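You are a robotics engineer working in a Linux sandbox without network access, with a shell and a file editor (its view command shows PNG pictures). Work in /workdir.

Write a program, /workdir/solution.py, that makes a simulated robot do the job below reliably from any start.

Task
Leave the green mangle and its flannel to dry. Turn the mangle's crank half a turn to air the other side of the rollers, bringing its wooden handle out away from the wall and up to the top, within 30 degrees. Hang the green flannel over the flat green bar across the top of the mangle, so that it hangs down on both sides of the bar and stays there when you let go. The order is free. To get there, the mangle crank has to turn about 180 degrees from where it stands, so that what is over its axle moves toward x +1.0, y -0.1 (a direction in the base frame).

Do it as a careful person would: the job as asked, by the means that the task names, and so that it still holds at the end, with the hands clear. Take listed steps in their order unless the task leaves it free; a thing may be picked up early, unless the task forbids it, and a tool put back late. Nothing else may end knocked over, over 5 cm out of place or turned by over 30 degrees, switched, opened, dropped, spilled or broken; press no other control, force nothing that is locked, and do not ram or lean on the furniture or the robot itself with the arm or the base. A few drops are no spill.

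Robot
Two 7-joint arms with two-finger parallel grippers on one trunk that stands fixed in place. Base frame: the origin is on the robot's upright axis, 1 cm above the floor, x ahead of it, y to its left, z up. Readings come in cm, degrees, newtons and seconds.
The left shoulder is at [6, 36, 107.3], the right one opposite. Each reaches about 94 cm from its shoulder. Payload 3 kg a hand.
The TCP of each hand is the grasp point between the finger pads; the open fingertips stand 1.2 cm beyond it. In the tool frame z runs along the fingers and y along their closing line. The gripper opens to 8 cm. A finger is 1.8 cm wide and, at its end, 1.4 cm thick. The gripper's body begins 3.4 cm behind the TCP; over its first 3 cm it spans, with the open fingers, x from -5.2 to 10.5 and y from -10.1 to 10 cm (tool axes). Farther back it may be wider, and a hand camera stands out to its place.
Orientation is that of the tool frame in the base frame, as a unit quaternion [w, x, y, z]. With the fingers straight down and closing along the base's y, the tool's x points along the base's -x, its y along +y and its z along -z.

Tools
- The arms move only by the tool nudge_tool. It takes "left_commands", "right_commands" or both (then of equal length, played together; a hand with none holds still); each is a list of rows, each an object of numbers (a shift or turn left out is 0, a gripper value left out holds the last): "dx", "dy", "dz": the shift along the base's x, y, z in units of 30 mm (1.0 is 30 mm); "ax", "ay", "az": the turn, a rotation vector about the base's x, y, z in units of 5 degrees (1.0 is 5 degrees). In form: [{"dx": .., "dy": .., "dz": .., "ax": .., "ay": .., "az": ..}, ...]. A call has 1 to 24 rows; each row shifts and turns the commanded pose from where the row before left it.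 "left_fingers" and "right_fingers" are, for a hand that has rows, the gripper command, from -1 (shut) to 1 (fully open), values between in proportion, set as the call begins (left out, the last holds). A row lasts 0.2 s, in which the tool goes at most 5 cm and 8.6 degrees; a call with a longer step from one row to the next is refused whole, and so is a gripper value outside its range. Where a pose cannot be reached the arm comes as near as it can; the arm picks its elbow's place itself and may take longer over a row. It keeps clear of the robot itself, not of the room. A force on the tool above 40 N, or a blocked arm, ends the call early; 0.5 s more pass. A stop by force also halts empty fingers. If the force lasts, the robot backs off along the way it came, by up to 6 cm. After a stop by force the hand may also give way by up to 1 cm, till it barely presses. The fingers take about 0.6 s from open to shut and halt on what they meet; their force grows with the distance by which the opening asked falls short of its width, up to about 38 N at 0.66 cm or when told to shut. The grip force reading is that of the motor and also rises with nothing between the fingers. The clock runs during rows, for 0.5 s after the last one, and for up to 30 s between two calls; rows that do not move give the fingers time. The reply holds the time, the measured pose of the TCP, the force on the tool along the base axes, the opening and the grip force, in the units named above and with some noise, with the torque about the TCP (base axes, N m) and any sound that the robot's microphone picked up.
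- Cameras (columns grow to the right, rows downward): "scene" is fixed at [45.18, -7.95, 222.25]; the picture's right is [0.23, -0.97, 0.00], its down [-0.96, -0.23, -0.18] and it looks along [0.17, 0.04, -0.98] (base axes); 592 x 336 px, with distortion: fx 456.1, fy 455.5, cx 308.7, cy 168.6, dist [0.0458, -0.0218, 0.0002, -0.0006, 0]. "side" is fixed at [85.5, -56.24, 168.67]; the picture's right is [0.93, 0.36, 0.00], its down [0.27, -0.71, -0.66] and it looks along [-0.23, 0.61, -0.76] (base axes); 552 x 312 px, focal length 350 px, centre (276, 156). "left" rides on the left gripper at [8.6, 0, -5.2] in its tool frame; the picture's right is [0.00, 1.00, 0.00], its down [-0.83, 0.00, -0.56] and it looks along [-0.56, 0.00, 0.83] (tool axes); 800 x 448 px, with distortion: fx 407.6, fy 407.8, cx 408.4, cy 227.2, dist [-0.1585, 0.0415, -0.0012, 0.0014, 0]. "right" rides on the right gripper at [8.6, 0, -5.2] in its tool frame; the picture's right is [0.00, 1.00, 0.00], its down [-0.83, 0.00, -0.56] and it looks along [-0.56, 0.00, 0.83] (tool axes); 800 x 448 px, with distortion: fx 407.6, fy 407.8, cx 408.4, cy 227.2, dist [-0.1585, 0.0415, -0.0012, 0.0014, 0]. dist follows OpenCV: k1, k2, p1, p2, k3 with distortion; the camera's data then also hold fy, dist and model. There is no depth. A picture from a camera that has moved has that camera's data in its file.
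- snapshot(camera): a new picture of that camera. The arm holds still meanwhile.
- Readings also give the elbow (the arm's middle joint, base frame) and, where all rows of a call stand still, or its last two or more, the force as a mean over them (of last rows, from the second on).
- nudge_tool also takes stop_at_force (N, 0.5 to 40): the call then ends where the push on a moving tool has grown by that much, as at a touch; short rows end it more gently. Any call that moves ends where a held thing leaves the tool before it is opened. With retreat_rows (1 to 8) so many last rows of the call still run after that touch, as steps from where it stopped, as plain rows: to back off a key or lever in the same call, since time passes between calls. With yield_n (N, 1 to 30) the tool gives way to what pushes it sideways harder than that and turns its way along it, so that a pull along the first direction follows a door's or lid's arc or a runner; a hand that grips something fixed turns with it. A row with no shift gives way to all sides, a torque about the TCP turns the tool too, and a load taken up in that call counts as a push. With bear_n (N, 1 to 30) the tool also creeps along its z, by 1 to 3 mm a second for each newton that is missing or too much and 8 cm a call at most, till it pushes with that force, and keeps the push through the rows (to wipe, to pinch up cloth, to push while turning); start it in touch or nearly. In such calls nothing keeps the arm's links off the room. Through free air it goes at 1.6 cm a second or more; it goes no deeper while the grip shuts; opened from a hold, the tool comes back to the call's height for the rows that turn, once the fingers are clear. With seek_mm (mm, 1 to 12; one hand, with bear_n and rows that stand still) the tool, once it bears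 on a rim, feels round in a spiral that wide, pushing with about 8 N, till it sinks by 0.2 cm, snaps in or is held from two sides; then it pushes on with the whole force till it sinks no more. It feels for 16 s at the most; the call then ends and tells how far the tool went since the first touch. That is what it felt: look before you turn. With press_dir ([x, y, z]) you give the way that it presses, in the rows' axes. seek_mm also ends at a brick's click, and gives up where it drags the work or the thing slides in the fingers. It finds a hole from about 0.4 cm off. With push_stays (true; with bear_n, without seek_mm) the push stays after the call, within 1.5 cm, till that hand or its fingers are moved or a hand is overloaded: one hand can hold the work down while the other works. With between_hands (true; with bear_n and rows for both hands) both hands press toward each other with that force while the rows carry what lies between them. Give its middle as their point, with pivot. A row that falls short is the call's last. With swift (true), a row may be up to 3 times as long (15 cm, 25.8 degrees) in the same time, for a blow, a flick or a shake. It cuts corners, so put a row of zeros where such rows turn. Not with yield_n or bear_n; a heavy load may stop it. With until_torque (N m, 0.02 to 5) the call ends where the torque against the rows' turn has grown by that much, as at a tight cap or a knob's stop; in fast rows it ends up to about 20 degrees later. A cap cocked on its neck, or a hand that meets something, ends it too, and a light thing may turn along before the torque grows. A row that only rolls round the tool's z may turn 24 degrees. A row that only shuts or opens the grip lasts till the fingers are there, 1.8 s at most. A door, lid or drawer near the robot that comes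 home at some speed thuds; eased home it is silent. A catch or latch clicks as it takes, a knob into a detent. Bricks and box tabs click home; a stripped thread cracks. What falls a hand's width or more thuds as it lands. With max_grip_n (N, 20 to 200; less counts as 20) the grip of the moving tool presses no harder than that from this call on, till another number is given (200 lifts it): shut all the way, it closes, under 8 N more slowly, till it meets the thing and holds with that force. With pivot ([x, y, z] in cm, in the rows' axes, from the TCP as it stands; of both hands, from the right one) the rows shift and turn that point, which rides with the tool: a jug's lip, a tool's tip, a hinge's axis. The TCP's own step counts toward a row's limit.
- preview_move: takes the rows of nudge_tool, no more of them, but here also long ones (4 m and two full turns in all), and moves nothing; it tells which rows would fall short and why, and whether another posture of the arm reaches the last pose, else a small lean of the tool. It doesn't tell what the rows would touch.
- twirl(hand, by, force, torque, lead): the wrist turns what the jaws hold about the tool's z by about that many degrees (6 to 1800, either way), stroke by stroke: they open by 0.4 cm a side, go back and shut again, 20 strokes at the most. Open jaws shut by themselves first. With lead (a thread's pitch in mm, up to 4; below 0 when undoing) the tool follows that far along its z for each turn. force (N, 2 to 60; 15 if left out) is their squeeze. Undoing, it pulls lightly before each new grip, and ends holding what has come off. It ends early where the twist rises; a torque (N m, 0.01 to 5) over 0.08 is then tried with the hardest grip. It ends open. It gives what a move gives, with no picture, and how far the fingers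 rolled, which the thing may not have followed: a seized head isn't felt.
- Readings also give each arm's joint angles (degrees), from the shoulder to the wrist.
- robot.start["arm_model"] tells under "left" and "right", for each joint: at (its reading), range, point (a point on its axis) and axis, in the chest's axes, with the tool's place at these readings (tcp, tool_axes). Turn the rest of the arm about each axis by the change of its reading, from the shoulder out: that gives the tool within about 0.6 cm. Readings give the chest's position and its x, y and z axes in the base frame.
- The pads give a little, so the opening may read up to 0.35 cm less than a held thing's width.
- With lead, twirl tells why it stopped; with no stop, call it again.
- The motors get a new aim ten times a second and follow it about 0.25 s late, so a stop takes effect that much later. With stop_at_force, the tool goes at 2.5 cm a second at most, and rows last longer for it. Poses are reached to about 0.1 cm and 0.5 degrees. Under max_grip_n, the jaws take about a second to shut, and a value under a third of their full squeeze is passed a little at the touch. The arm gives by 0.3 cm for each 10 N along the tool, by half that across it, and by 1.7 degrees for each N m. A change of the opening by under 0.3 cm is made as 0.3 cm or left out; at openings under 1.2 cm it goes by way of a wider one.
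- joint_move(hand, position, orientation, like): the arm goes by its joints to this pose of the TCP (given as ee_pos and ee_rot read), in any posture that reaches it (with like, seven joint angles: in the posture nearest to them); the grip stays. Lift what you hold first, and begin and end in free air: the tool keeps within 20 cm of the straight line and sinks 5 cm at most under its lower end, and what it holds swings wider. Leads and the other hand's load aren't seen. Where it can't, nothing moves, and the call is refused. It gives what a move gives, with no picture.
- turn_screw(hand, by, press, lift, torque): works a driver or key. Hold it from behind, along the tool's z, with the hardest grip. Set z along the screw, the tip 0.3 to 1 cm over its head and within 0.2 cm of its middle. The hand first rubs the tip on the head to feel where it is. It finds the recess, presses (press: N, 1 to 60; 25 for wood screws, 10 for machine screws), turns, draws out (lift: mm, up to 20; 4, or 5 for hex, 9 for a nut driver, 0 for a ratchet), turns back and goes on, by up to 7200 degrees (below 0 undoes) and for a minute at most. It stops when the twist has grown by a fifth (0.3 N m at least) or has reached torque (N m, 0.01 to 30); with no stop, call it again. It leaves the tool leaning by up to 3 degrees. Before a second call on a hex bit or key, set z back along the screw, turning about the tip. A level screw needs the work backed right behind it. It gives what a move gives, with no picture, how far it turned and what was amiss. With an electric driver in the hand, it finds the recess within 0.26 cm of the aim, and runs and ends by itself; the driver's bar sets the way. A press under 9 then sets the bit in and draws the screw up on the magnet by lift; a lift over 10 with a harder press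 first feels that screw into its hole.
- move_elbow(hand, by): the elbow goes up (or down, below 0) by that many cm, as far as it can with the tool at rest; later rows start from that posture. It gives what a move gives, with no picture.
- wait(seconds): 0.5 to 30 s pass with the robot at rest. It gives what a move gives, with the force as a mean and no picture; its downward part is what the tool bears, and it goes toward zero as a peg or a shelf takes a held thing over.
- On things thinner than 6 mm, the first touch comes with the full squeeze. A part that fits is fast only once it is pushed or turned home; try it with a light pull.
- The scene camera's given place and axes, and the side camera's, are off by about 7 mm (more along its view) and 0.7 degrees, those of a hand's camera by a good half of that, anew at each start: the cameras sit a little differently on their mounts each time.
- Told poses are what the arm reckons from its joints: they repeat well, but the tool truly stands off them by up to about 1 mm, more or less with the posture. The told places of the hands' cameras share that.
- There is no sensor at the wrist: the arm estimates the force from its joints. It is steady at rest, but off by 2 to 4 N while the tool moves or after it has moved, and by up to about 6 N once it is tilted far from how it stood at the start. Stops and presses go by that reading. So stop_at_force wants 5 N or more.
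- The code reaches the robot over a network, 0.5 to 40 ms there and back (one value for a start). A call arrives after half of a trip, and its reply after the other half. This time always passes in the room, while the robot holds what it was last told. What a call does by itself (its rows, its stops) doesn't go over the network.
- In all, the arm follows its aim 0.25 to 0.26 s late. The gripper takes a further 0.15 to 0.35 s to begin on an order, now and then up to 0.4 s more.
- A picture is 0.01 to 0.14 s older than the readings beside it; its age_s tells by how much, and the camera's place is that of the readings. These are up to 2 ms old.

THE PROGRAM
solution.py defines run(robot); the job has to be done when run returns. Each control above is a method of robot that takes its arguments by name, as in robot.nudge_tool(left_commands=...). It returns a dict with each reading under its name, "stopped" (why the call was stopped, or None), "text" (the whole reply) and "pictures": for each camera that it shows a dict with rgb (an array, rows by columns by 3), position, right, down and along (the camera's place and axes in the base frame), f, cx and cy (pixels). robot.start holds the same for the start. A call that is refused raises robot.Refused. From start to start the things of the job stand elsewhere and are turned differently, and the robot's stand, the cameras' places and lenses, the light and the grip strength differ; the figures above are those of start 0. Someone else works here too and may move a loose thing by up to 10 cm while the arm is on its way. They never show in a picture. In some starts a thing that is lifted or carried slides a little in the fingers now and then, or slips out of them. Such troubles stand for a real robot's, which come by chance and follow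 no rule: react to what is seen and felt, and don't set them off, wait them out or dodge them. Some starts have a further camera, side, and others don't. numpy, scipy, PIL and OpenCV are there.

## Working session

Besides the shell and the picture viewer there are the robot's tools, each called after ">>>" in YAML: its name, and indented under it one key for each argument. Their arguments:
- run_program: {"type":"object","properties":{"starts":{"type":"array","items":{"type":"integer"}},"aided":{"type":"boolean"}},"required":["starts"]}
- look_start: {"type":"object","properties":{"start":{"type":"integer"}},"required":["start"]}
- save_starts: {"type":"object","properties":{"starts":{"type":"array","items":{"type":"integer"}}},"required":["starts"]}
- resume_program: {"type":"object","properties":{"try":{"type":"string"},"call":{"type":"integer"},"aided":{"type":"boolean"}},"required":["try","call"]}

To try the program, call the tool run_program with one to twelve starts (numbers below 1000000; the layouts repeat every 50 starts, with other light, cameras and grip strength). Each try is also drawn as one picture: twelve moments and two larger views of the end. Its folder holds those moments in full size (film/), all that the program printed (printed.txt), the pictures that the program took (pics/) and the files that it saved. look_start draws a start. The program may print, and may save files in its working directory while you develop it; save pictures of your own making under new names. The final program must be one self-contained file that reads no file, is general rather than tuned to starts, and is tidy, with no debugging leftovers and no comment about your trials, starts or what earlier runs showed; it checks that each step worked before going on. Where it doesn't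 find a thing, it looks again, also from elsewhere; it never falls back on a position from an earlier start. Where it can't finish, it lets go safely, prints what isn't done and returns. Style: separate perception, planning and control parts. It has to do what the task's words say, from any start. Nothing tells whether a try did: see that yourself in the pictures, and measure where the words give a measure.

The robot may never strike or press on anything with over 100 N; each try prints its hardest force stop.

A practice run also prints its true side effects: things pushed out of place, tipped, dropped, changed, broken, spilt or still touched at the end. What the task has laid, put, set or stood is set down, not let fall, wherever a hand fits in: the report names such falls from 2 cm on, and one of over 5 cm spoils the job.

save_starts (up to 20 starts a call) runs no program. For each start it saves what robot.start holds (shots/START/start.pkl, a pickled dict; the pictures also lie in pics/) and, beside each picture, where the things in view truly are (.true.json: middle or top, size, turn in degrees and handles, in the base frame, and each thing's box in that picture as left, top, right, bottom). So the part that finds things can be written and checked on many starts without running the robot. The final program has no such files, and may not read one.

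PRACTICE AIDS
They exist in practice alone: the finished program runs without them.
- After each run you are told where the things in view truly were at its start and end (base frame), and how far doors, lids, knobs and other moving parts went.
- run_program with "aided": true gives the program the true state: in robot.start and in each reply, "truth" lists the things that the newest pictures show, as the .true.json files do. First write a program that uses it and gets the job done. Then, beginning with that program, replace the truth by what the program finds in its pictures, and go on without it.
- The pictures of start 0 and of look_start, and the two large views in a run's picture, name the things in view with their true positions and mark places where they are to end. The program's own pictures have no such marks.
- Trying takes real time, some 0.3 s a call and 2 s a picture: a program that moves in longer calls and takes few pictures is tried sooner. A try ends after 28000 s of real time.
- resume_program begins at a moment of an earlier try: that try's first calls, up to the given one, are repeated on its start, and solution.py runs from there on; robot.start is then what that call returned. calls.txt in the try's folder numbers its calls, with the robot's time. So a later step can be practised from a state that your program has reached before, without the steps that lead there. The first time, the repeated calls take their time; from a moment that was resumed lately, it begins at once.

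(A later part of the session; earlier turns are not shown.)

>>> run_program:
  starts: [40,41,42,43,7004,7112,7216,7327,7429,7534,7649,7752]

```text
start 40: the program ran to its end; ended at 90 s after 51 calls; force stops 0; side effects: none; picture: runs/033_start40/film.png
truly, at the start (base frame, cm): mangle crank middle [73.5, 8.1, 88.5], turned to 0.0 degrees (shut 0.0, open 360.0); green flannel middle [58.0, 11.5, 92.0], its own corners [[48.3, 4.8, 88.3], [67.5, 2.8, 92.4], [69.2, 17.7, 92.4], [48.9, 19.6, 89.7]], 100% lying open; mangle top roller middle [73.6, 10.4, 95.7], turned to 0.0 degrees (shut 0.0, open 360.0); cotton pads pack middle [69.1, 56.2, 124.0], turned -93.0 degrees; cotton pads pack middle [69.2, 56.2, 121.8], turned -93.0 degrees
truly, at the end (base frame, cm): mangle crank middle [73.5, 8.1, 90.2], turned to 180.3 degrees (shut 0.0, open 360.0); green flannel middle [73.8, 11.1, 102.7], its own corners [[79.0, 2.6, 99.7], [69.1, 4.0, 97.5], [69.7, 18.7, 97.9], [79.1, 17.5, 99.2]], 53% lying open; mangle top roller middle [73.6, 10.4, 95.7], turned to 180.3 degrees (shut 0.0, open 360.0); cotton pads pack middle [69.2, 56.2, 121.8], turned -93.0 degrees; cotton pads pack middle [69.1, 56.2, 124.0], turned -93.0 degrees
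truly, parts that move: mangle crank turns from 0 (shut) to 360 (open) degrees: 0 at the start, 0 to 180.3 on the way, 180.3 at the end; mangle top roller turns from 0 (shut) to 360 (open) degrees: 0 at the start, 0 to 180.3 on the way, 180.3 at the end; spin dryer lid turns from 0 (shut) to 100 (open) degrees: -0 at the start, -0 to -0 on the way, -0 at the end; spin dryer switch turns from 0 (shut) to 20 (open) degrees: -0 at the start, -0 to -0 on the way, -0 at the end
The crank's handle is at the top.
The flannel is hung over the bar.

start 41: the program ran to its end; ended at 94 s after 51 calls; force stops 0; side effects: none; picture: runs/033_start41/film.png
truly, at the start (base frame, cm): mangle crank middle [71.3, -1.7, 87.9], turned to 0.0 degrees (shut 0.0, open 360.0); green flannel middle [56.0, 2.6, 91.4], its own corners [[46.0, -3.7, 87.7], [65.1, -6.7, 91.9], [67.6, 8.1, 91.9], [47.4, 11.1, 89.2]], 100% lying open; cotton pads pack middle [69.5, 46.6, 123.5], turned -96.0 degrees; mangle top roller middle [71.6, 0.6, 95.2], turned to 0.0 degrees (shut 0.0, open 360.0); cotton pads pack middle [75.1, 46.0, 123.5], turned -97.0 degrees; blue duster middle [83.2, -58.5, 145.1], its own corners [[91.5, -51.1, 145.1], [76.8, -49.8, 145.4], [75.1, -65.4, 145.1], [89.8, -66.8, 145.1]], 100% lying open
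truly, at the end (base frame, cm): mangle crank middle [71.3, -1.7, 89.7], turned to 177.9 degrees (shut 0.0, open 360.0); green flannel middle [71.8, 1.1, 102.1], its own corners [[76.6, -7.7, 99.1], [66.8, -5.6, 96.9], [68.0, 9.0, 97.4], [77.5, 7.2, 98.6]], 53% lying open; mangle top roller middle [71.6, 0.6, 95.2], turned to 177.9 degrees (shut 0.0, open 360.0); cotton pads pack middle [69.5, 46.6, 123.5], turned -96.0 degrees
truly, parts that move: mangle crank turns from 0 (shut) to 360 (open) degrees: 0 at the start, 0 to 177.9 on the way, 177.9 at the end; mangle top roller turns from 0 (shut) to 360 (open) degrees: 0 at the start, 0 to 177.9 on the way, 177.9 at the end; spin dryer lid turns from 0 (shut) to 100 (open) degrees: -0 at the start, -0 to -0 on the way, -0 at the end; spin dryer switch turns from 0 (shut) to 20 (open) degrees: -0 at the start, -0 to -0 on the way, -0 at the end
The crank's handle is at the top.
The flannel is hung over the bar.

start 42: the program ran to its end; ended at 94 s after 51 calls; force stops 0; side effects: none; picture: runs/033_start42/film.png
truly, at the start (base frame, cm): mangle crank middle [79.1, 7.7, 87.5], turned to 0.0 degrees (shut 0.0, open 360.0); green flannel middle [63.5, 10.4, 91.0], its own corners [[54.1, 3.1, 87.3], [73.4, 2.1, 91.5], [74.4, 17.0, 91.5], [54.0, 18.0, 88.8]], 100% lying open; cotton pads pack middle [72.4, 55.5, 123.1], turned -90.0 degrees; cotton pads pack middle [78.0, 55.5, 123.1], turned -91.0 degrees; cotton pads pack middle [83.6, 55.3, 123.1], turned -92.0 degrees
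truly, at the end (base frame, cm): mangle crank middle [79.1, 7.7, 89.3], turned to 179.3 degrees (shut 0.0, open 360.0); green flannel middle [79.3, 10.5, 101.7], its own corners [[85.0, 2.3, 98.7], [75.1, 3.3, 96.5], [74.8, 18.1, 97.0], [84.3, 17.2, 98.2]], 53% lying open; mangle top roller middle [79.1, 10.0, 94.8], turned to 179.3 degrees (shut 0.0, open 360.0); cotton pads pack middle [72.4, 55.5, 123.1], turned -90.0 degrees
truly, parts that move: mangle crank turns from 0 (shut) to 360 (open) degrees: 0 at the start, 0 to 179.3 on the way, 179.3 at the end; mangle top roller turns from 0 (shut) to 360 (open) degrees: 0 at the start, 0 to 179.3 on the way, 179.3 at the end; spin dryer lid turns from 0 (shut) to 100 (open) degrees: -0 at the start, -0 to -0 on the way, -0 at the end; spin dryer switch turns from 0 (shut) to 20 (open) degrees: -0 at the start, -0 to -0 on the way, -0 at the end
The crank's handle is at the top.
The flannel is hung over the bar.

start 43: the program ran to its end; ended at 96 s after 51 calls; force stops 0; side effects: none; picture: runs/033_start43/film.png
truly, at the start (base frame, cm): mangle crank middle [75.9, 3.6, 87.6], turned to 0.0 degrees (shut 0.0, open 360.0); green flannel middle [60.4, 6.8, 91.1], its own corners [[50.8, -0.1, 87.4], [70.0, -1.8, 91.6], [71.6, 13.1, 91.6], [51.2, 14.8, 88.9]], 100% lying open
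truly, at the end (base frame, cm): mangle crank middle [75.9, 3.6, 89.4], turned to 178.4 degrees (shut 0.0, open 360.0); green flannel middle [76.2, 6.5, 101.9], its own corners [[81.6, -1.9, 98.9], [71.7, -0.6, 96.6], [72.0, 14.2, 97.1], [81.5, 13.0, 98.4]], 53% lying open; mangle top roller middle [76.0, 5.8, 94.9], turned to 178.4 degrees (shut 0.0, open 360.0); cotton pads pack middle [71.0, 51.6, 123.2], turned -92.0 degrees
truly, parts that move: mangle crank turns from 0 (shut) to 360 (open) degrees: 0 at the start, 0 to 178.4 on the way, 178.4 at the end; mangle top roller turns from 0 (shut) to 360 (open) degrees: 0 at the start, 0 to 178.4 on the way, 178.4 at the end; spin dryer lid turns from 0 (shut) to 100 (open) degrees: -0 at the start, -0 to -0 on the way, -0 at the end; spin dryer switch turns from 0 (shut) to 20 (open) degrees: -0 at the start, -0 to -0 on the way, -0 at the end
The crank's handle is at the top.
The flannel is hung over the bar.

start 7004: the program ran to its end; ended at 94 s after 51 calls; force stops 0; side effects: none; picture: runs/033_start7004/film.png
truly, at the start (base frame, cm): mangle crank middle [78.6, 16.1, 87.4], turned to 0.0 degrees (shut 0.0, open 360.0); green flannel middle [62.8, 17.3, 90.9], its own corners [[54.1, 9.3, 87.2], [73.4, 10.0, 91.4], [73.0, 25.0, 91.4], [52.6, 24.1, 88.7]], 100% lying open; cotton pads pack middle [67.6, 63.1, 123.0], turned -85.0 degrees; cotton pads pack middle [73.2, 63.6, 123.0], turned -86.0 degrees; cotton pads pack middle [73.1, 63.6, 120.8], turned -85.0 degrees; mangle top roller middle [78.4, 18.3, 94.7], turned to 0.0 degrees (shut 0.0, open 360.0); cotton pads pack middle [78.7, 63.9, 123.0], turned -87.0 degrees; cotton pads crate middle [75.6, 68.3,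 121.5], turned -86.0 degrees; cotton pads pack middle [66.9, 72.1, 123.0], turned -86.0 degrees
truly, at the end (base frame, cm): mangle crank middle [78.5, 16.1, 89.2], turned to 177.6 degrees (shut 0.0, open 360.0); green flannel middle [78.5, 18.9, 101.6], its own corners [[84.9, 11.2, 98.6], [74.9, 11.4, 96.4], [73.3, 26.1, 96.9], [82.9, 26.0, 98.1]], 53% lying open; mangle top roller middle [78.4, 18.3, 94.7], turned to 177.6 degrees (shut 0.0, open 360.0); cotton pads pack middle [67.6, 63.1, 123.0], turned -85.0 degrees
truly, parts that move: mangle crank turns from 0 (shut) to 360 (open) degrees: 0 at the start, 0 to 177.6 on the way, 177.6 at the end; mangle top roller turns from 0 (shut) to 360 (open) degrees: 0 at the start, 0 to 177.6 on the way, 177.6 at the end; spin dryer lid turns from 0 (shut) to 100 (open) degrees: -0 at the start, -0 to -0 on the way, -0 at the end; spin dryer switch turns from 0 (shut) to 20 (open) degrees: -0 at the start, -0 to -0 on the way, -0 at the end
The crank's handle is at the top.
The flannel is hung over the bar.

start 7112: the program ran to its end; ended at 91 s after 51 calls; force stops 0; side effects: none; picture: runs/033_start7112/film.png
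truly, at the start (base frame, cm): mangle crank middle [70.7, 8.6, 87.2], turned to 0.0 degrees (shut 0.0, open 360.0); green flannel middle [55.2, 12.0, 90.7], its own corners [[45.6, 5.2, 87.0], [64.8, 3.2, 91.2], [66.4, 18.2, 91.2], [46.1, 20.0, 88.5]], 100% lying open
truly, at the end (base frame, cm): mangle crank middle [70.7, 8.6, 89.0], turned to 178.2 degrees (shut 0.0, open 360.0); green flannel middle [71.0, 11.3, 101.4], its own corners [[76.4, 2.9, 98.5], [66.5, 4.3, 96.2], [66.9, 19.0, 96.7], [76.3, 17.7, 98.0]], 52% lying open; mangle top roller middle [70.9, 10.9, 94.5], turned to 178.2 degrees (shut 0.0, open 360.0); cotton pads pack middle [66.2, 56.7, 122.8], turned -92.0 degrees
truly, parts that move: mangle crank turns from 0 (shut) to 360 (open) degrees: 0 at the start, 0 to 178.2 on the way, 178.2 at the end; mangle top roller turns from 0 (shut) to 360 (open) degrees: 0 at the start, 0 to 178.2 on the way, 178.2 at the end; spin dryer lid turns from 0 (shut) to 100 (open) degrees: -0 at the start, -0 to -0 on the way, -0 at the end; spin dryer switch turns from 0 (shut) to 20 (open) degrees: -0 at the start, -0 to -0 on the way, -0 at the end
The crank's handle is at the top.
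The flannel is hung over the bar.

start 7216: the program ran to its end; ended at 93 s after 51 calls; force stops 0; side effects: none; picture: runs/033_start7216/film.png
truly, at the start (base frame, cm): mangle crank middle [70.2, 22.2, 87.3], turned to 0.0 degrees (shut 0.0, open 360.0); green flannel middle [54.3, 23.0, 90.8], its own corners [[45.9, 14.7, 87.1], [65.2, 15.9, 91.3], [64.4, 30.9, 91.3], [44.0, 29.4, 88.6]], 100% lying open; cotton pads pack middle [57.8, 68.9, 122.9], turned -83.0 degrees; mangle top roller middle [69.9, 24.5, 94.6], turned to 0.0 degrees (shut 0.0, open 360.0); cotton pads crate middle [65.6, 74.3, 121.5], turned -84.0 degrees; cotton pads pack middle [74.6, 70.7, 122.9], turned -84.0 degrees
truly, at the end (base frame, cm): mangle crank middle [70.1, 22.2, 89.1], turned to 177.3 degrees (shut 0.0, open 360.0); green flannel middle [70.0, 25.1, 101.6], its own corners [[76.7, 17.7, 98.6], [66.7, 17.4, 96.3], [64.6, 32.1, 96.8], [74.2, 32.4, 98.1]], 53% lying open; mangle top roller middle [69.9, 24.5, 94.6], turned to 177.3 degrees (shut 0.0, open 360.0); cotton pads pack middle [57.8, 68.9, 122.9], turned -83.0 degrees
truly, parts that move: mangle crank turns from 0 (shut) to 360 (open) degrees: 0 at the start, 0 to 177.3 on the way, 177.3 at the end; mangle top roller turns from 0 (shut) to 360 (open) degrees: 0 at the start, 0 to 177.3 on the way, 177.3 at the end; spin dryer lid turns from 0 (shut) to 100 (open) degrees: -0 at the start, -0 to -0 on the way, -0 at the end; spin dryer switch turns from 0 (shut) to 20 (open) degrees: -0 at the start, -0 to -0 on the way, -0 at the end
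The crank's handle is at the top.
The flannel is hung over the bar.

start 7327: the program ran to its end; ended at 97 s after 51 calls; force stops 0; side effects: none; picture: runs/033_start7327/film.png
truly, at the start (base frame, cm): mangle crank middle [73.6, -2.9, 87.4], turned to 0.0 degrees (shut 0.0, open 360.0); green flannel middle [58.3, 1.5, 90.9], its own corners [[48.3, -4.7, 87.2], [67.3, -7.9, 91.4], [69.9, 6.9, 91.4], [49.7, 10.1, 88.7]], 100% lying open; mangle top roller middle [73.9, -0.6, 94.7], turned to 0.0 degrees (shut 0.0, open 360.0); cotton pads pack middle [72.1, 45.4, 123.0], turned -96.0 degrees
truly, at the end (base frame, cm): mangle crank middle [73.6, -2.9, 89.2], turned to 178.5 degrees (shut 0.0, open 360.0); green flannel middle [74.1, 0.0, 101.6], its own corners [[78.9, -8.8, 98.6], [69.1, -6.8, 96.4], [70.4, 7.9, 96.9], [79.8, 6.0, 98.2]], 53% lying open; mangle top roller middle [73.9, -0.6, 94.7], turned to 178.5 degrees (shut 0.0, open 360.0); cotton pads pack middle [72.1, 45.4, 123.0], turned -96.0 degrees
truly, parts that move: mangle crank turns from 0 (shut) to 360 (open) degrees: 0 at the start, 0 to 178.5 on the way, 178.5 at the end; mangle top roller turns from 0 (shut) to 360 (open) degrees: 0 at the start, 0 to 178.5 on the way, 178.5 at the end; spin dryer lid turns from 0 (shut) to 100 (open) degrees: -0 at the start, -0 to -0 on the way, -0 at the end; spin dryer switch turns from 0 (shut) to 20 (open) degrees: -0 at the start, -0 to -0 on the way, -0 at the end
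The crank's handle is at the top.
The flannel is hung over the bar.

start 7429: the program ran to its end; ended at 93 s after 51 calls; force stops 0; side effects: none; picture: runs/033_start7429/film.png
truly, at the start (base frame, cm): mangle crank middle [80.8, 4.2, 87.4], turned to 0.0 degrees (shut 0.0, open 360.0); green flannel middle [65.5, 8.5, 90.9], its own corners [[55.5, 2.3, 87.2], [74.6, -0.8, 91.4], [77.1, 14.0, 91.4], [56.9, 17.1, 88.7]], 100% lying open
truly, at the end (base frame, cm): mangle crank middle [80.8, 4.2, 89.2], turned to 179.4 degrees (shut 0.0, open 360.0); green flannel middle [81.3, 7.0, 101.6], its own corners [[86.1, -1.8, 98.6], [76.3, 0.3, 96.4], [77.6, 15.0, 96.9], [87.0, 13.1, 98.1]], 53% lying open; mangle top roller middle [81.1, 6.5, 94.7], turned to 179.4 degrees (shut 0.0, open 360.0); cotton pads pack middle [79.2, 52.5, 123.0], turned -96.0 degrees
truly, parts that move: mangle crank turns from 0 (shut) to 360 (open) degrees: 0 at the start, 0 to 179.4 on the way, 179.4 at the end; mangle top roller turns from 0 (shut) to 360 (open) degrees: 0 at the start, 0 to 179.4 on the way, 179.4 at the end; spin dryer lid turns from 0 (shut) to 100 (open) degrees: -0 at the start, -0 to -0 on the way, -0 at the end; spin dryer switch turns from 0 (shut) to 20 (open) degrees: -0 at the start, -0 to -0 on the way, -0 at the end
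The crank's handle is at the top.
The flannel is hung over the bar.

start 7534: the program ran to its end; ended at 91 s after 51 calls; force stops 0; side effects: none; picture: runs/033_start7534/film.png
truly, at the start (base frame, cm): mangle crank middle [78.0, 17.2, 88.5], turned to 0.0 degrees (shut 0.0, open 360.0); green flannel middle [62.2, 17.9, 92.0], its own corners [[53.8, 9.5, 88.3], [73.1, 10.9, 92.4], [72.1, 25.9, 92.4], [51.8, 24.2, 89.7]], 100% lying open; mangle top roller middle [77.7, 19.5, 95.7], turned to 0.0 degrees (shut 0.0, open 360.0)
truly, at the end (base frame, cm): mangle crank middle [78.0, 17.2, 90.2], turned to 177.9 degrees (shut 0.0, open 360.0); green flannel middle [77.8, 20.1, 102.7], its own corners [[84.5, 12.6, 99.7], [74.5, 12.4, 97.5], [72.3, 27.0, 98.0], [82.0, 27.3, 99.2]], 53% lying open; mangle top roller middle [77.7, 19.5, 95.7], turned to 177.9 degrees (shut 0.0, open 360.0); cotton pads pack middle [65.2, 63.8, 124.0], turned -82.0 degrees
truly, parts that move: mangle crank turns from 0 (shut) to 360 (open) degrees: 0 at the start, 0 to 177.9 on the way, 177.9 at the end; mangle top roller turns from 0 (shut) to 360 (open) degrees: 0 at the start, 0 to 177.9 on the way, 177.9 at the end; spin dryer lid turns from 0 (shut) to 100 (open) degrees: -0 at the start, -0 to -0 on the way, -0 at the end; spin dryer switch turns from 0 (shut) to 20 (open) degrees: -0 at the start, -0 to -0 on the way, -0 at the end
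The crank's handle is at the top.
The flannel is hung over the bar.

start 7649: the program ran to its end; ended at 92 s after 51 calls; force stops 0; side effects: none; picture: runs/033_start7649/film.png
truly, at the start (base frame, cm): mangle crank middle [80.1, 6.5, 88.0], turned to 0.0 degrees (shut 0.0, open 360.0); green flannel middle [64.5, 9.4, 91.5], its own corners [[55.1, 2.3, 87.8], [74.3, 0.9, 91.9], [75.5, 15.9, 91.9], [55.1, 17.2, 89.2]], 100% lying open
truly, at the end (base frame, cm): mangle crank middle [80.1, 6.5, 89.7], turned to 179.5 degrees (shut 0.0, open 360.0); green flannel middle [80.3, 9.3, 102.2], its own corners [[85.9, 0.9, 99.2], [76.1, 2.2, 96.9], [75.9, 16.9, 97.5], [85.5, 15.8, 98.7]], 53% lying open; mangle top roller middle [80.2, 8.7, 95.2], turned to 179.5 degrees (shut 0.0, open 360.0)
truly, parts that move: mangle crank turns from 0 (shut) to 360 (open) degrees: 0 at the start, 0 to 179.5 on the way, 179.5 at the end; mangle top roller turns from 0 (shut) to 360 (open) degrees: 0 at the start, 0 to 179.5 on the way, 179.5 at the end; spin dryer lid turns from 0 (shut) to 100 (open) degrees: -0 at the start, -0 to -0 on the way, -0 at the end; spin dryer switch turns from 0 (shut) to 20 (open) degrees: -0 at the start, -0 to -0 on the way, -0 at the end
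The crank's handle is at the top.
The flannel is hung over the bar.

start 7752: the program ran to its end; ended at 93 s after 51 calls; force stops 0; side effects: none; picture: runs/033_start7752/film.png
truly, at the start (base frame, cm): mangle crank middle [70.2, 19.9, 89.0], turned to 0.0 degrees (shut 0.0, open 360.0); green flannel middle [54.3, 20.6, 92.6], its own corners [[46.0, 12.2, 88.8], [65.3, 13.6, 93.0], [64.3, 28.6, 93.0], [43.9, 26.9, 90.3]], 100% lying open; cotton pads pack middle [57.3, 66.5, 124.6], turned -82.0 degrees; cotton pads pack middle [62.9, 67.2, 124.6], turned -84.0 degrees
truly, at the end (base frame, cm): mangle crank middle [70.1, 19.9, 90.8], turned to 178.4 degrees (shut 0.0, open 360.0); green flannel middle [70.0, 22.6, 103.3], its own corners [[76.7, 15.2, 100.3], [66.7, 14.9, 98.0], [64.6, 29.5, 98.5], [74.2, 29.9, 99.8]], 53% lying open; mangle top roller middle [69.9, 22.2, 96.3], turned to 178.4 degrees (shut 0.0, open 360.0); cotton pads pack middle [57.3, 66.5, 124.6], turned -82.0 degrees
truly, parts that move: mangle crank turns from 0 (shut) to 360 (open) degrees: 0 at the start, 0 to 178.4 on the way, 178.4 at the end; mangle top roller turns from 0 (shut) to 360 (open) degrees: 0 at the start, 0 to 178.4 on the way, 178.4 at the end; spin dryer lid turns from 0 (shut) to 100 (open) degrees: -0 at the start, -0 to -0 on the way, -0 at the end; spin dryer switch turns from 0 (shut) to 20 (open) degrees: -0 at the start, -0 to -0 on the way, -0 at the end
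The crank's handle is at the top.
The flannel is hung over the bar.
```

View /workdir/runs/033_start41/film.png

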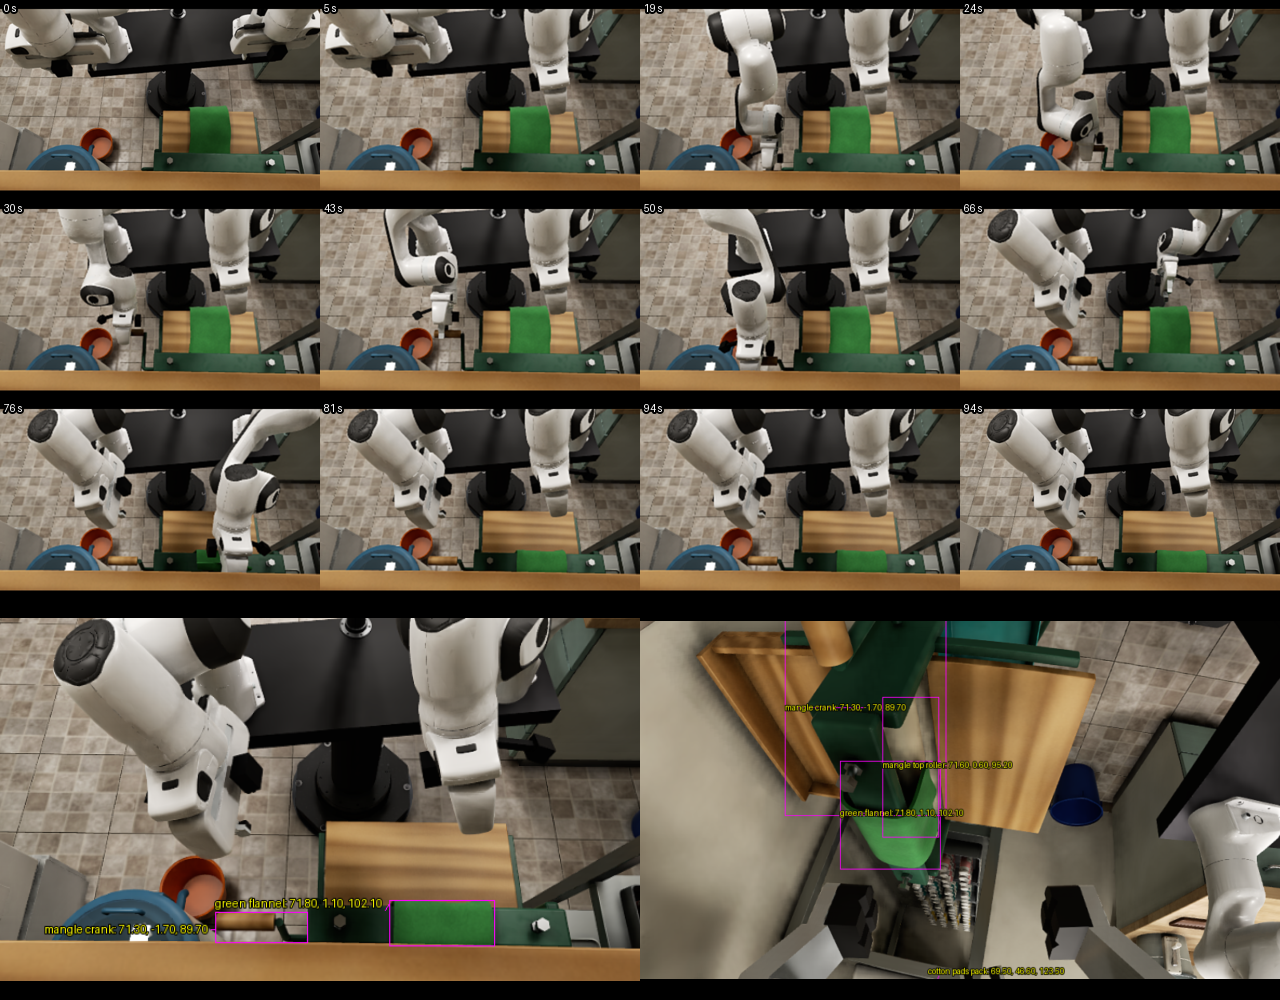

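```bash
cd /workdir; sed -n 1,450p solution.py
```

```text
"""Leave the mangle to dry: crank handle to the top, flannel over the top bar.

Lengths are in cm and angles in degrees.  Unless said otherwise, places are in the mangle's
frame: origin in the middle of the crank's axle, x toward the wall, y along the axle away from
the crank, z up.  That frame is found in the pictures; only the things' shapes are known.
"""
import itertools
from collections import namedtuple

import cv2
import numpy as np
from scipy.ndimage import map_coordinates
from scipy.optimize import least_squares
from scipy.spatial import ConvexHull, KDTree
from scipy.spatial.transform import Rotation

X, Y, Z = np.eye(3)

BOARD_FRONT, BOARD_BACK, BOARD_SIDE, BOARD_TOP = -22.0, -3.6, 17.6, 2.8
BAR_HALF, BAR_TOP = 3.0, 15.9
CRANK_RADIUS, HANDLE_RADIUS, HANDLE_ENDS = 14.0, 1.4, (-34.1, -25.2)
CLOTH_LENGTH, CLOTH_WIDTH, LENGTH_TO_HANG = 22.0, 15.0, 16.5
ARM_REACH, WRIST_TO_TCP, HAND_BACK, HAND_SIDE = 92.0, 26.0, 5.2, 10.1

Pose = namedtuple("Pose", "place axes")


class Trouble(Exception):
    """A step did not work."""


def turn(axis, degrees):
    return Rotation.from_rotvec(np.multiply(axis, degrees), degrees=True).as_matrix()


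def grid(*ranges):
    return np.array(list(itertools.product(*ranges)), float)


def around(middle, reach, step):
    return middle + np.arange(-reach, reach + 1e-6, step)


# ======================================================================================
# Perception: pictures and the mangle
# ======================================================================================

def colour_masks(rgb):
    """Masks of wood, green paint and green cloth, with the colour cast taken out."""
    smooth = cv2.GaussianBlur(rgb.astype(np.float32), (0, 0), 1.0) + 4.0
    red, green, blue = np.moveaxis(np.log(smooth), 2, 0)
    over_red, over_blue = green - red, green - blue
    grey = ((smooth.min(2) > 50) & (smooth.max(2) < 245)
            & (abs(over_red + 0.08) < 0.2) & (abs(over_blue - 0.13) < 0.25))
    if grey.any():
        over_red -= np.median(over_red[grey])
        over_blue -= np.median(over_blue[grey])
    greenish = (over_red > 0.3) & (over_blue > 0.15 * over_red)
    cloth = greenish & (over_blue > 0.61 * over_red) & (smooth[..., 1] > 24)
    wood = (over_blue - over_red > 0.27) & (over_red < 0.02) & (over_blue > 0.1)
    return {"wood": wood, "paint": greenish & ~cloth, "cloth": cloth}


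class View:
    """One picture with its camera's pose in the base frame."""

    def __init__(self, camera, picture):
        self.camera = camera
        self.place = np.array(picture["position"], float)
        self.axes = np.array([picture[k] for k in ("right", "down", "along")], float).T
        self.focal = np.array([picture["f"], picture.get("fy", picture["f"])], float)
        self.centre = np.array([picture["cx"], picture["cy"]], float)
        self.dist = np.array(picture.get("dist", np.zeros(5)), float)
        self.rgb = np.asarray(picture["rgb"], np.float32)
        self.masks = colour_masks(self.rgb)

    def pixels(self, pose, points):
        """Where points show, for a camera pose given in the points' frame."""
        local = (points - pose.place) @ pose.axes
        depth = np.maximum(local[..., 2], 1e-3)
        x, y = np.clip(local[..., 0] / depth, -2, 2), np.clip(local[..., 1] / depth, -2, 2)
        k1, k2, p1, p2, k3 = self.dist
        r = np.minimum(x * x + y * y, 2.5)
        gain = 1 + r * (k1 + r * (k2 + r * k3))
        bent = np.stack([x * gain + 2 * p1 * x * y + p2 * (r + 2 * x * x),
                         y * gain + 2 * p2 * x * y + p1 * (r + 2 * y * y)], -1)
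        return bent * self.focal + self.centre

    def rays(self, pose, pixels):
        bent = ((pixels - self.centre) / self.focal).reshape(-1, 1, 2)
        flat = cv2.undistortPoints(bent, np.eye(3), self.dist).reshape(-1, 2)
        return np.c_[flat, np.ones(len(flat))] @ pose.axes.T

    def holds(self, pixels, margin=0):
        size = np.array(self.rgb.shape[1::-1])
        return ((pixels >= margin) & (pixels <= size - 1 - margin)).all(-1)

    @staticmethod
    def read(image, pixels, order=1):
        """Values of an image at pixels; 0 outside it."""
        return map_coordinates(np.asarray(image, np.float32),
                               [pixels[..., 1], pixels[..., 0]], order=order)


class Solid:
    """A convex part of the mangle."""

    def __init__(self, stuff, corners):
        self.stuff, self.corners = stuff, np.array(corners, float)
        self.faces = ConvexHull(self.corners).equations

    @classmethod
    def box(cls, stuff, xs, ys, zs, bevel=0.0):
        corners = grid(xs, ys, zs)
        inward = np.sign(corners.mean(0) - corners) * bevel
        return cls(stuff, np.vstack([corners + inward * (1 - axis) for axis in (X, Y, Z)]))

    @classmethod
    def rod(cls, stuff, x, ys, z, radius):
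        angles = np.linspace(0, 2 * np.pi, 20, endpoint=False)
        return cls(stuff, [(x + radius * np.cos(a), y, z + radius * np.sin(a))
                           for a in angles for y in ys])

    def depth(self, eye, rays):
        """How far along each ray the solid begins; infinite where the ray misses it."""
        slope = rays @ self.faces[:, :3].T
        along = -(self.faces[:, :3] @ eye + self.faces[:, 3]) / np.where(slope, slope, 1e-12)
        enter = np.where(slope < 0, along, 0).max(-1)
        leave = np.where(slope >= 0, along, np.inf).min(-1)
        return np.where(enter < leave, enter, np.inf)

    def outline(self, eye, spacing=0.5):
        """Points on the outline seen from eye, and the outward direction at each."""
        middle = self.corners.mean(0)
        sight = middle - eye
        across = np.linalg.svd(sight[None])[2][1:]
        offsets = self.corners - eye
        ring = self.corners[ConvexHull(offsets @ across.T / (offsets @ sight)[:, None]).vertices]
        points, outward = [np.empty((0, 3))], [np.empty((0, 3))]
        for a, b in zip(ring, np.roll(ring, -1, 0)):
            count = int(np.linalg.norm(b - a) / spacing + 0.5)
            normal = np.cross(a - eye, b - eye)
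            normal *= np.sign(normal @ (a - middle)) / np.linalg.norm(normal)
            points.append(a + np.outer((np.arange(count) + 0.5) / max(count, 1), b - a))
            outward.append(np.tile(normal, (count, 1)))
        return np.vstack(points), np.vstack(outward)


def handle_place(angle, y):
    """A point on the handle's axis; the angle runs from the bottom by the front to the top."""
    return turn(Y, angle) @ np.array([0.0, y, -CRANK_RADIUS])


def handle_solid(angle):
    x, _, z = handle_place(angle, 0.0)
    return Solid.rod("wood", x, HANDLE_ENDS, z, HANDLE_RADIUS)


FIXED_PARTS = [
    Solid.box("wood", (BOARD_FRONT, BOARD_BACK), (-BOARD_SIDE, BOARD_SIDE), (1.6, BOARD_TOP), 0.15),
    Solid.box("wood", (3.6, 29.5), (-17.4, 17.4), (-2.0, 2.3), 0.1),
    Solid.box("paint", (-BAR_HALF, BAR_HALF), (-20.0, 20.0), (13.9, BAR_TOP), 0.35),
    Solid.box("paint", (-4.35, 4.35), (-20.0, -17.85), (-10.0, 13.9), 0.35),
    Solid.box("paint", (-4.35, 4.35), (17.85, 20.0), (-10.0, 13.9), 0.35),
    Solid.rod("roller", 0.0, (-17.0, 17.0), 0.0, 3.2),
    Solid.rod("roller", 0.0, (-17.0, 17.0), 6.4, 3.2),
]


def stuff_along(parts, eye, points):
    """What the sight lines through these points meet first."""
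    depths = np.array([part.depth(eye, points - eye) for part in parts])
    stuffs = np.array([part.stuff for part in parts])
    return np.where(np.isfinite(depths.min(0)), stuffs[depths.argmin(0)], "")


def match_outline(view, pose, part, parts, reach):
    """Pairs a part's visible outline with the picture's edges, up to reach pixels from it.

    Gives the model points, the edge pixels, the edges' normals and the number of points tried.
    """
    points, outward = part.outline(pose.place)
    pixels = view.pixels(pose, points)
    clear = (view.holds(pixels, reach + 6)
             & (stuff_along(parts, pose.place, points + 0.3 * outward) != part.stuff))
    for other in parts:
        if other is not part:
            clear &= other.depth(pose.place, points - 0.3 * outward - pose.place) > 1
    points, outward, pixels = points[clear], outward[clear], pixels[clear]
    tangents = view.pixels(pose, points + 0.002 * np.cross(outward, points - pose.place)) - pixels
    normals = tangents[:, ::-1] * (-1, 1) / np.linalg.norm(tangents, axis=1, keepdims=True)

    steps = np.arange(-reach - 5, reach + 6)
    lines = pixels[:, None] + steps[:, None] * normals[:, None]
    total = np.cumsum(view.read(view.masks[part.stuff], lines), 1)
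    fall = (2 * total[:, 5:-5] - total[:, :-10] - total[:, 10:]) / 5
    best = (fall - 0.15 * abs(steps[5:-5]) / reach).argmax(1)
    colours = np.stack([view.read(view.rgb[..., k], lines) for k in range(3)], -1)
    near = abs(steps[:-1] - steps[5:-5][best][:, None]) <= 2
    weight = np.linalg.norm(np.diff(colours, axis=1), axis=2) ** 3 * near + 1e-9
    offsets = weight @ (steps[:-1] + 0.5) / weight.sum(1)
    good = fall.max(1) > 0.65
    return points[good], (pixels + offsets[:, None] * normals)[good], normals[good], len(good)


class Mangle:
    """Where the mangle stands (x, y, z, yaw in the base frame), and the cameras' mount errors."""

    MOUNT_SPREAD = np.array([0.25, 0.25, 0.25, 0.25, 0.25, 0.25])
    MARKS = [  # places, and what wood, paint and cloth seen there count
        (grid((-20, -13, -6), around(0, 15, 5), [BOARD_TOP]), (1, -1, 1)),
        (grid((-2, 1.5), around(0, 18, 3), [BAR_TOP]), (-1, 1, 0)),
        (grid([-3.9], (-19, 19), (5, 8, 11)), (-1, 1, 0)),
        (grid([-1.5], around(0, 13.5, 3), [8.5]), (-1, -1, -1)),
        (grid((-20, -13), (-22, 22), [BOARD_TOP]), (-1, 0, -1)),
        (grid((-1, 1), (-24, 24), [BAR_TOP]), (0, -1, -1)),
        (grid([7], around(0, 15, 5), [BAR_TOP]), (0, -1, -1)),
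    ]

    def __init__(self):
        self.stand = None
        self.mounts = {"left": np.zeros(6), "right": np.zeros(6)}
        self.views = []

    @property
    def frame(self):
        return Pose(self.stand[:3], turn(Z, self.stand[3]))

    def camera(self, view, stand=None, mounts=None):
        """The pose of a view's camera in the mangle's frame."""
        stand = self.stand if stand is None else stand
        mount = (mounts or self.mounts).get(view.camera, np.zeros(6))
        back = turn(Z, -stand[3])
        return Pose(back @ (view.place + view.axes @ mount[:3] - stand[:3]),
                    back @ view.axes @ turn(mount[3:], 1.0))

    def find(self, views):
        """Searches the space around the robot's front; tells whether the mangle is there."""
        self.views = [view for view in views if view.camera in self.mounts]
        distance, bearing, height, askew = grid(around(75, 30, 3), around(0, 85, 2.5),
                                                around(88, 12, 6), around(0, 30, 10)).T
        stands = np.c_[distance * np.cos(np.radians(bearing)),
                       distance * np.sin(np.radians(bearing)), height, bearing + askew]
        stands = stands[np.argsort(-self._scores(stands, views, 9))]
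        fits = []
        for x, y, z, yaw in stands[np.sort(np.unique(stands[:, 2], return_index=True)[1])]:
            near = grid(around(x, 4, 1), around(y, 4, 1), around(z, 3, 1), around(yaw, 8, 2))
            self.stand = near[self._scores(near, views, 7).argmax()]
            self.mounts = {side: np.zeros(6) for side in self.mounts}
            fits.append((self._fit((24, 12, 6, 4)), self.stand, self.mounts))
            if fits[-1][0] > 0.75:
                break
        share, self.stand, self.mounts = max(fits, key=lambda fit: fit[0])
        return share > 0.55

    def refine(self, view):
        """Takes in one more picture; tells whether all the pictures agree with the model."""
        self.views.append(view)
        return self._fit((14, 7, 4)) > 0.5

    def _scores(self, stands, views, blur):
        turns = Rotation.from_euler("z", stands[:, 3:], degrees=True).as_matrix()
        score = np.zeros(len(stands))
        for view, (places, counts) in itertools.product(views, self.MARKS):
            worth = sum(np.float32(count) * view.masks[stuff]
                        for count, stuff in zip(counts, ("wood", "paint", "cloth")))
            points = places @ turns.transpose(0, 2, 1) + stands[:, None, :3]
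            pixels = view.pixels(Pose(view.place, view.axes), points)
            score += view.read(cv2.GaussianBlur(worth, (0, 0), blur), pixels, 0).sum(1)
        return score

    def _fit(self, reaches):
        """Pulls the model onto the pictures' edges; gives the share of its outline found there."""
        def unpack(values):
            return values[:4], {"left": values[4:10], "right": values[10:]}

        def misses(values):
            stand, mounts = unpack(values)
            errors = [((view.pixels(self.camera(view, stand, mounts), points) - edges)
                       * normals).sum(1) for view, points, edges, normals in matches]
            errors = np.concatenate(errors)
            damped = np.sign(errors) * np.sqrt(np.log1p(errors ** 2))
            return np.r_[0.3 * damped, values[4:] / np.tile(self.MOUNT_SPREAD, 2)]

        for reach in reaches:
            matches, tried = [], 0
            for view in self.views:
                found = [match_outline(view, self.camera(view), part, FIXED_PARTS, reach)
                         for part in FIXED_PARTS if part.stuff in view.masks]
                *columns, counts = zip(*found)
                matches.append((view, *map(np.vstack, columns)))
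                tried += sum(counts)
            matched = sum(len(match[1]) for match in matches)
            if matched < 100:
                return 0.0
            start = np.r_[self.stand, self.mounts["left"], self.mounts["right"]]
            self.stand, self.mounts = unpack(least_squares(misses, start, max_nfev=25).x)
        return matched / tried


# ======================================================================================
# Perception: the crank and the flannel
# ======================================================================================

def crank_angle(view, pose):
    """The handle's angle as one picture shows it, or None."""
    wood = view.masks["wood"].astype(np.float32)

    def contrast(angle):
        points, outward = handle_solid(angle).outline(pose.place)
        if not view.holds(view.pixels(pose, points)).all():
            return 0.0
        return np.mean([view.read(wood, view.pixels(pose, points - gap * outward))
                        - view.read(wood, view.pixels(pose, points + gap * outward))
                        for gap in (0.15, 0.4, 0.7, 1.0)])

    rough = max(np.arange(-90.0, 270.0, 2.0), key=contrast)
    angle = max(around(rough, 2.0, 0.25), key=contrast)
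    return angle if contrast(angle) > 0.4 else None


def in_sight(eye, points):
    """Which points the mangle does not hide."""
    return np.all([part.depth(eye, points - eye) > 1 for part in FIXED_PARTS], 0)


class Silhouette:
    """The flannel's patch in one picture."""

    def __init__(self, view, pose):
        self.view, self.pose = view, pose
        cloth = cv2.medianBlur(view.masks["cloth"].astype(np.uint8), 3)
        blobs = cv2.morphologyEx(cloth, cv2.MORPH_OPEN, np.ones((5, 5), np.uint8))
        labels = cv2.connectedComponents(blobs)[1]
        largest = np.bincount(labels.ravel(), (blobs * view.rgb[..., 1]).ravel()).argmax()
        self.patch = 4.0 * np.argwhere((blobs * (labels == largest))[::4, ::4])[:, ::-1]
        self.found = len(self.patch) > 60
        self.gap = cv2.distanceTransform(1 - cloth, cv2.DIST_L2, 5)

    def cast_on(self, normal, level):
        """The patch as points of a plane."""
        if not self.found:
            raise Trouble("the flannel is not in view")
        eye, rays = self.pose.place, self.view.rays(self.pose, self.patch)
        return eye + rays * ((level - eye @ normal) / (rays @ normal))[:, None]

    def shown(self, points):
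        return (self.view.holds(self.view.pixels(self.pose, points))
                & in_sight(self.pose.place, points))

    def misses(self, points, shown):
        """In cm: from the shown points to the patch, and from the patch to the points."""
        pixels = self.view.pixels(self.pose, points)
        scale = np.linalg.norm(points.mean(0) - self.pose.place) / self.view.focal[0]
        return (scale * self.view.read(self.gap, pixels[shown]),
                np.maximum(scale * KDTree(pixels).query(self.patch)[0] - 0.35, 0))


Ledge = namedtuple("Ledge", "front back top guesses")
BOARD = Ledge(BOARD_FRONT, np.inf, BOARD_TOP, grid((-17, -12), (-8, 0, 8), range(-60, 91, 30)))
BAR = Ledge(-BAR_HALF, BAR_HALF, BAR_TOP, grid((-6, -3, 0, 3), (-6, 0, 6), [0]))


class Drape:
    """The flannel as a rectangle that lies on a ledge and hangs over its edges.

    The shape is its middle (x, y), yaw, length and width as if it lay level, and how steeply it
    comes to hang in front and behind.  Folded or bunched, it comes out smaller than it is.
    Its points run from the front hem to the back hem.
    """

    SHEET = np.stack(np.meshgrid(np.linspace(-0.5, 0.5, 45), np.linspace(-0.5, 0.5, 31),
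                                 indexing="ij"), -1)
    USUAL = np.array([CLOTH_LENGTH, CLOTH_WIDTH, 70.0, 70.0])

    def __init__(self, ledge, shape):
        self.ledge, self.shape, self.misfit = ledge, shape, 1.0
        self.x, self.y, self.yaw, self.length, self.width, front_slope, back_slope = shape
        flat = self.SHEET * (shape[3:5] - 0.7) @ turn(Z, self.yaw)[:2, :2].T + (self.x, self.y)
        run = around(ledge.front + 3.0, 30.0, 0.25)
        slope = np.radians(front_slope * self._bend(ledge.front - run)
                           - back_slope * self._bend(run - ledge.back))
        ahead, up = 0.25 * np.cumsum([np.cos(slope), np.sin(slope)], 1)
        level = len(run) // 2
        self.points = np.stack([np.interp(flat[..., 0], run, ahead - ahead[level] + run[level]),
                                flat[..., 1],
                                np.interp(flat[..., 0], run, up - up[level] + ledge.top + 0.7)], -1)

    @staticmethod
    def _bend(past_edge):
        return 1 - np.exp(-(np.maximum(past_edge + 2.5, 0) / 4.0) ** 2)

    @property
    def credible(self):
        """Whether it agrees with the pictures and has the ledge under it."""
        return self.misfit < 0.4 and np.mean(self.points[..., 2] > self.ledge.top) > 0.15

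    @classmethod
    def fit(cls, ledge, silhouettes):
        """The drape that explains the silhouettes best; misfit is the share that it doesn't."""
        def shown_of(shape):
            points = cls(ledge, shape).points.reshape(-1, 3)
            return [each.shown(points) for each in silhouettes]

        def misses(shape, shown):
            points = cls(ledge, shape).points.reshape(-1, 3)
            return [miss for each, part in zip(silhouettes, shown)
                    for miss in each.misses(points, part) if len(miss)]

        def costs(shape, shown):
            damped = [np.sqrt(np.log1p(miss ** 2) / len(miss)) for miss in misses(shape, shown)]
            return np.concatenate(damped + [(shape[3:] - cls.USUAL) * (0.03, 0.03, 0.002, 0.002)])

        shape = min((np.r_[guess, cls.USUAL] for guess in ledge.guesses),
                    key=lambda guess: np.sum(costs(guess, shown_of(guess)) ** 2))
        for _ in range(3):
            shape = least_squares(costs, shape, x_scale=(1, 1, 5, 1, 1, 10, 10), ftol=1e-2,
                                  max_nfev=8, args=(shown_of(shape),)).x
        drape = cls(ledge, shape)
        drape.misfit = max(np.mean(miss > 0.6) for miss in misses(shape, shown_of(shape)))
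        return drape


def find_drape(silhouettes, ledges):
    """The flannel on one of these ledges, or None."""
    silhouettes = [each for each in silhouettes if each.found]
    drapes = [Drape.fit(ledge, silhouettes) for ledge in ledges if len(silhouettes) > 1]
    return min((drape for drape in drapes if drape.credible),
               key=lambda drape: drape.misfit, default=None)


# ======================================================================================
# Planning: poses and ways of the hands
# ======================================================================================

def hand_pose(place, roll, tilt, yaw=0.0, skew=0.0):
    """Fingers down, rolled about themselves, tilted toward the wall and then yawed.

    Skew turns the hand about its closing line, which leaves the pads' plane as it is.
    """
    return Pose(np.array(place, float), turn(Z, yaw) @ turn(Y, -tilt) @ turn(Z, roll)
                @ np.diag([-1.0, 1.0, -1.0]) @ turn(Y, skew))


def shifted(pose, by):
    return Pose(pose.place + by, pose.axes)


def drawn_back(pose, distance):
    return shifted(pose, -distance * pose.axes[:, 2])
```

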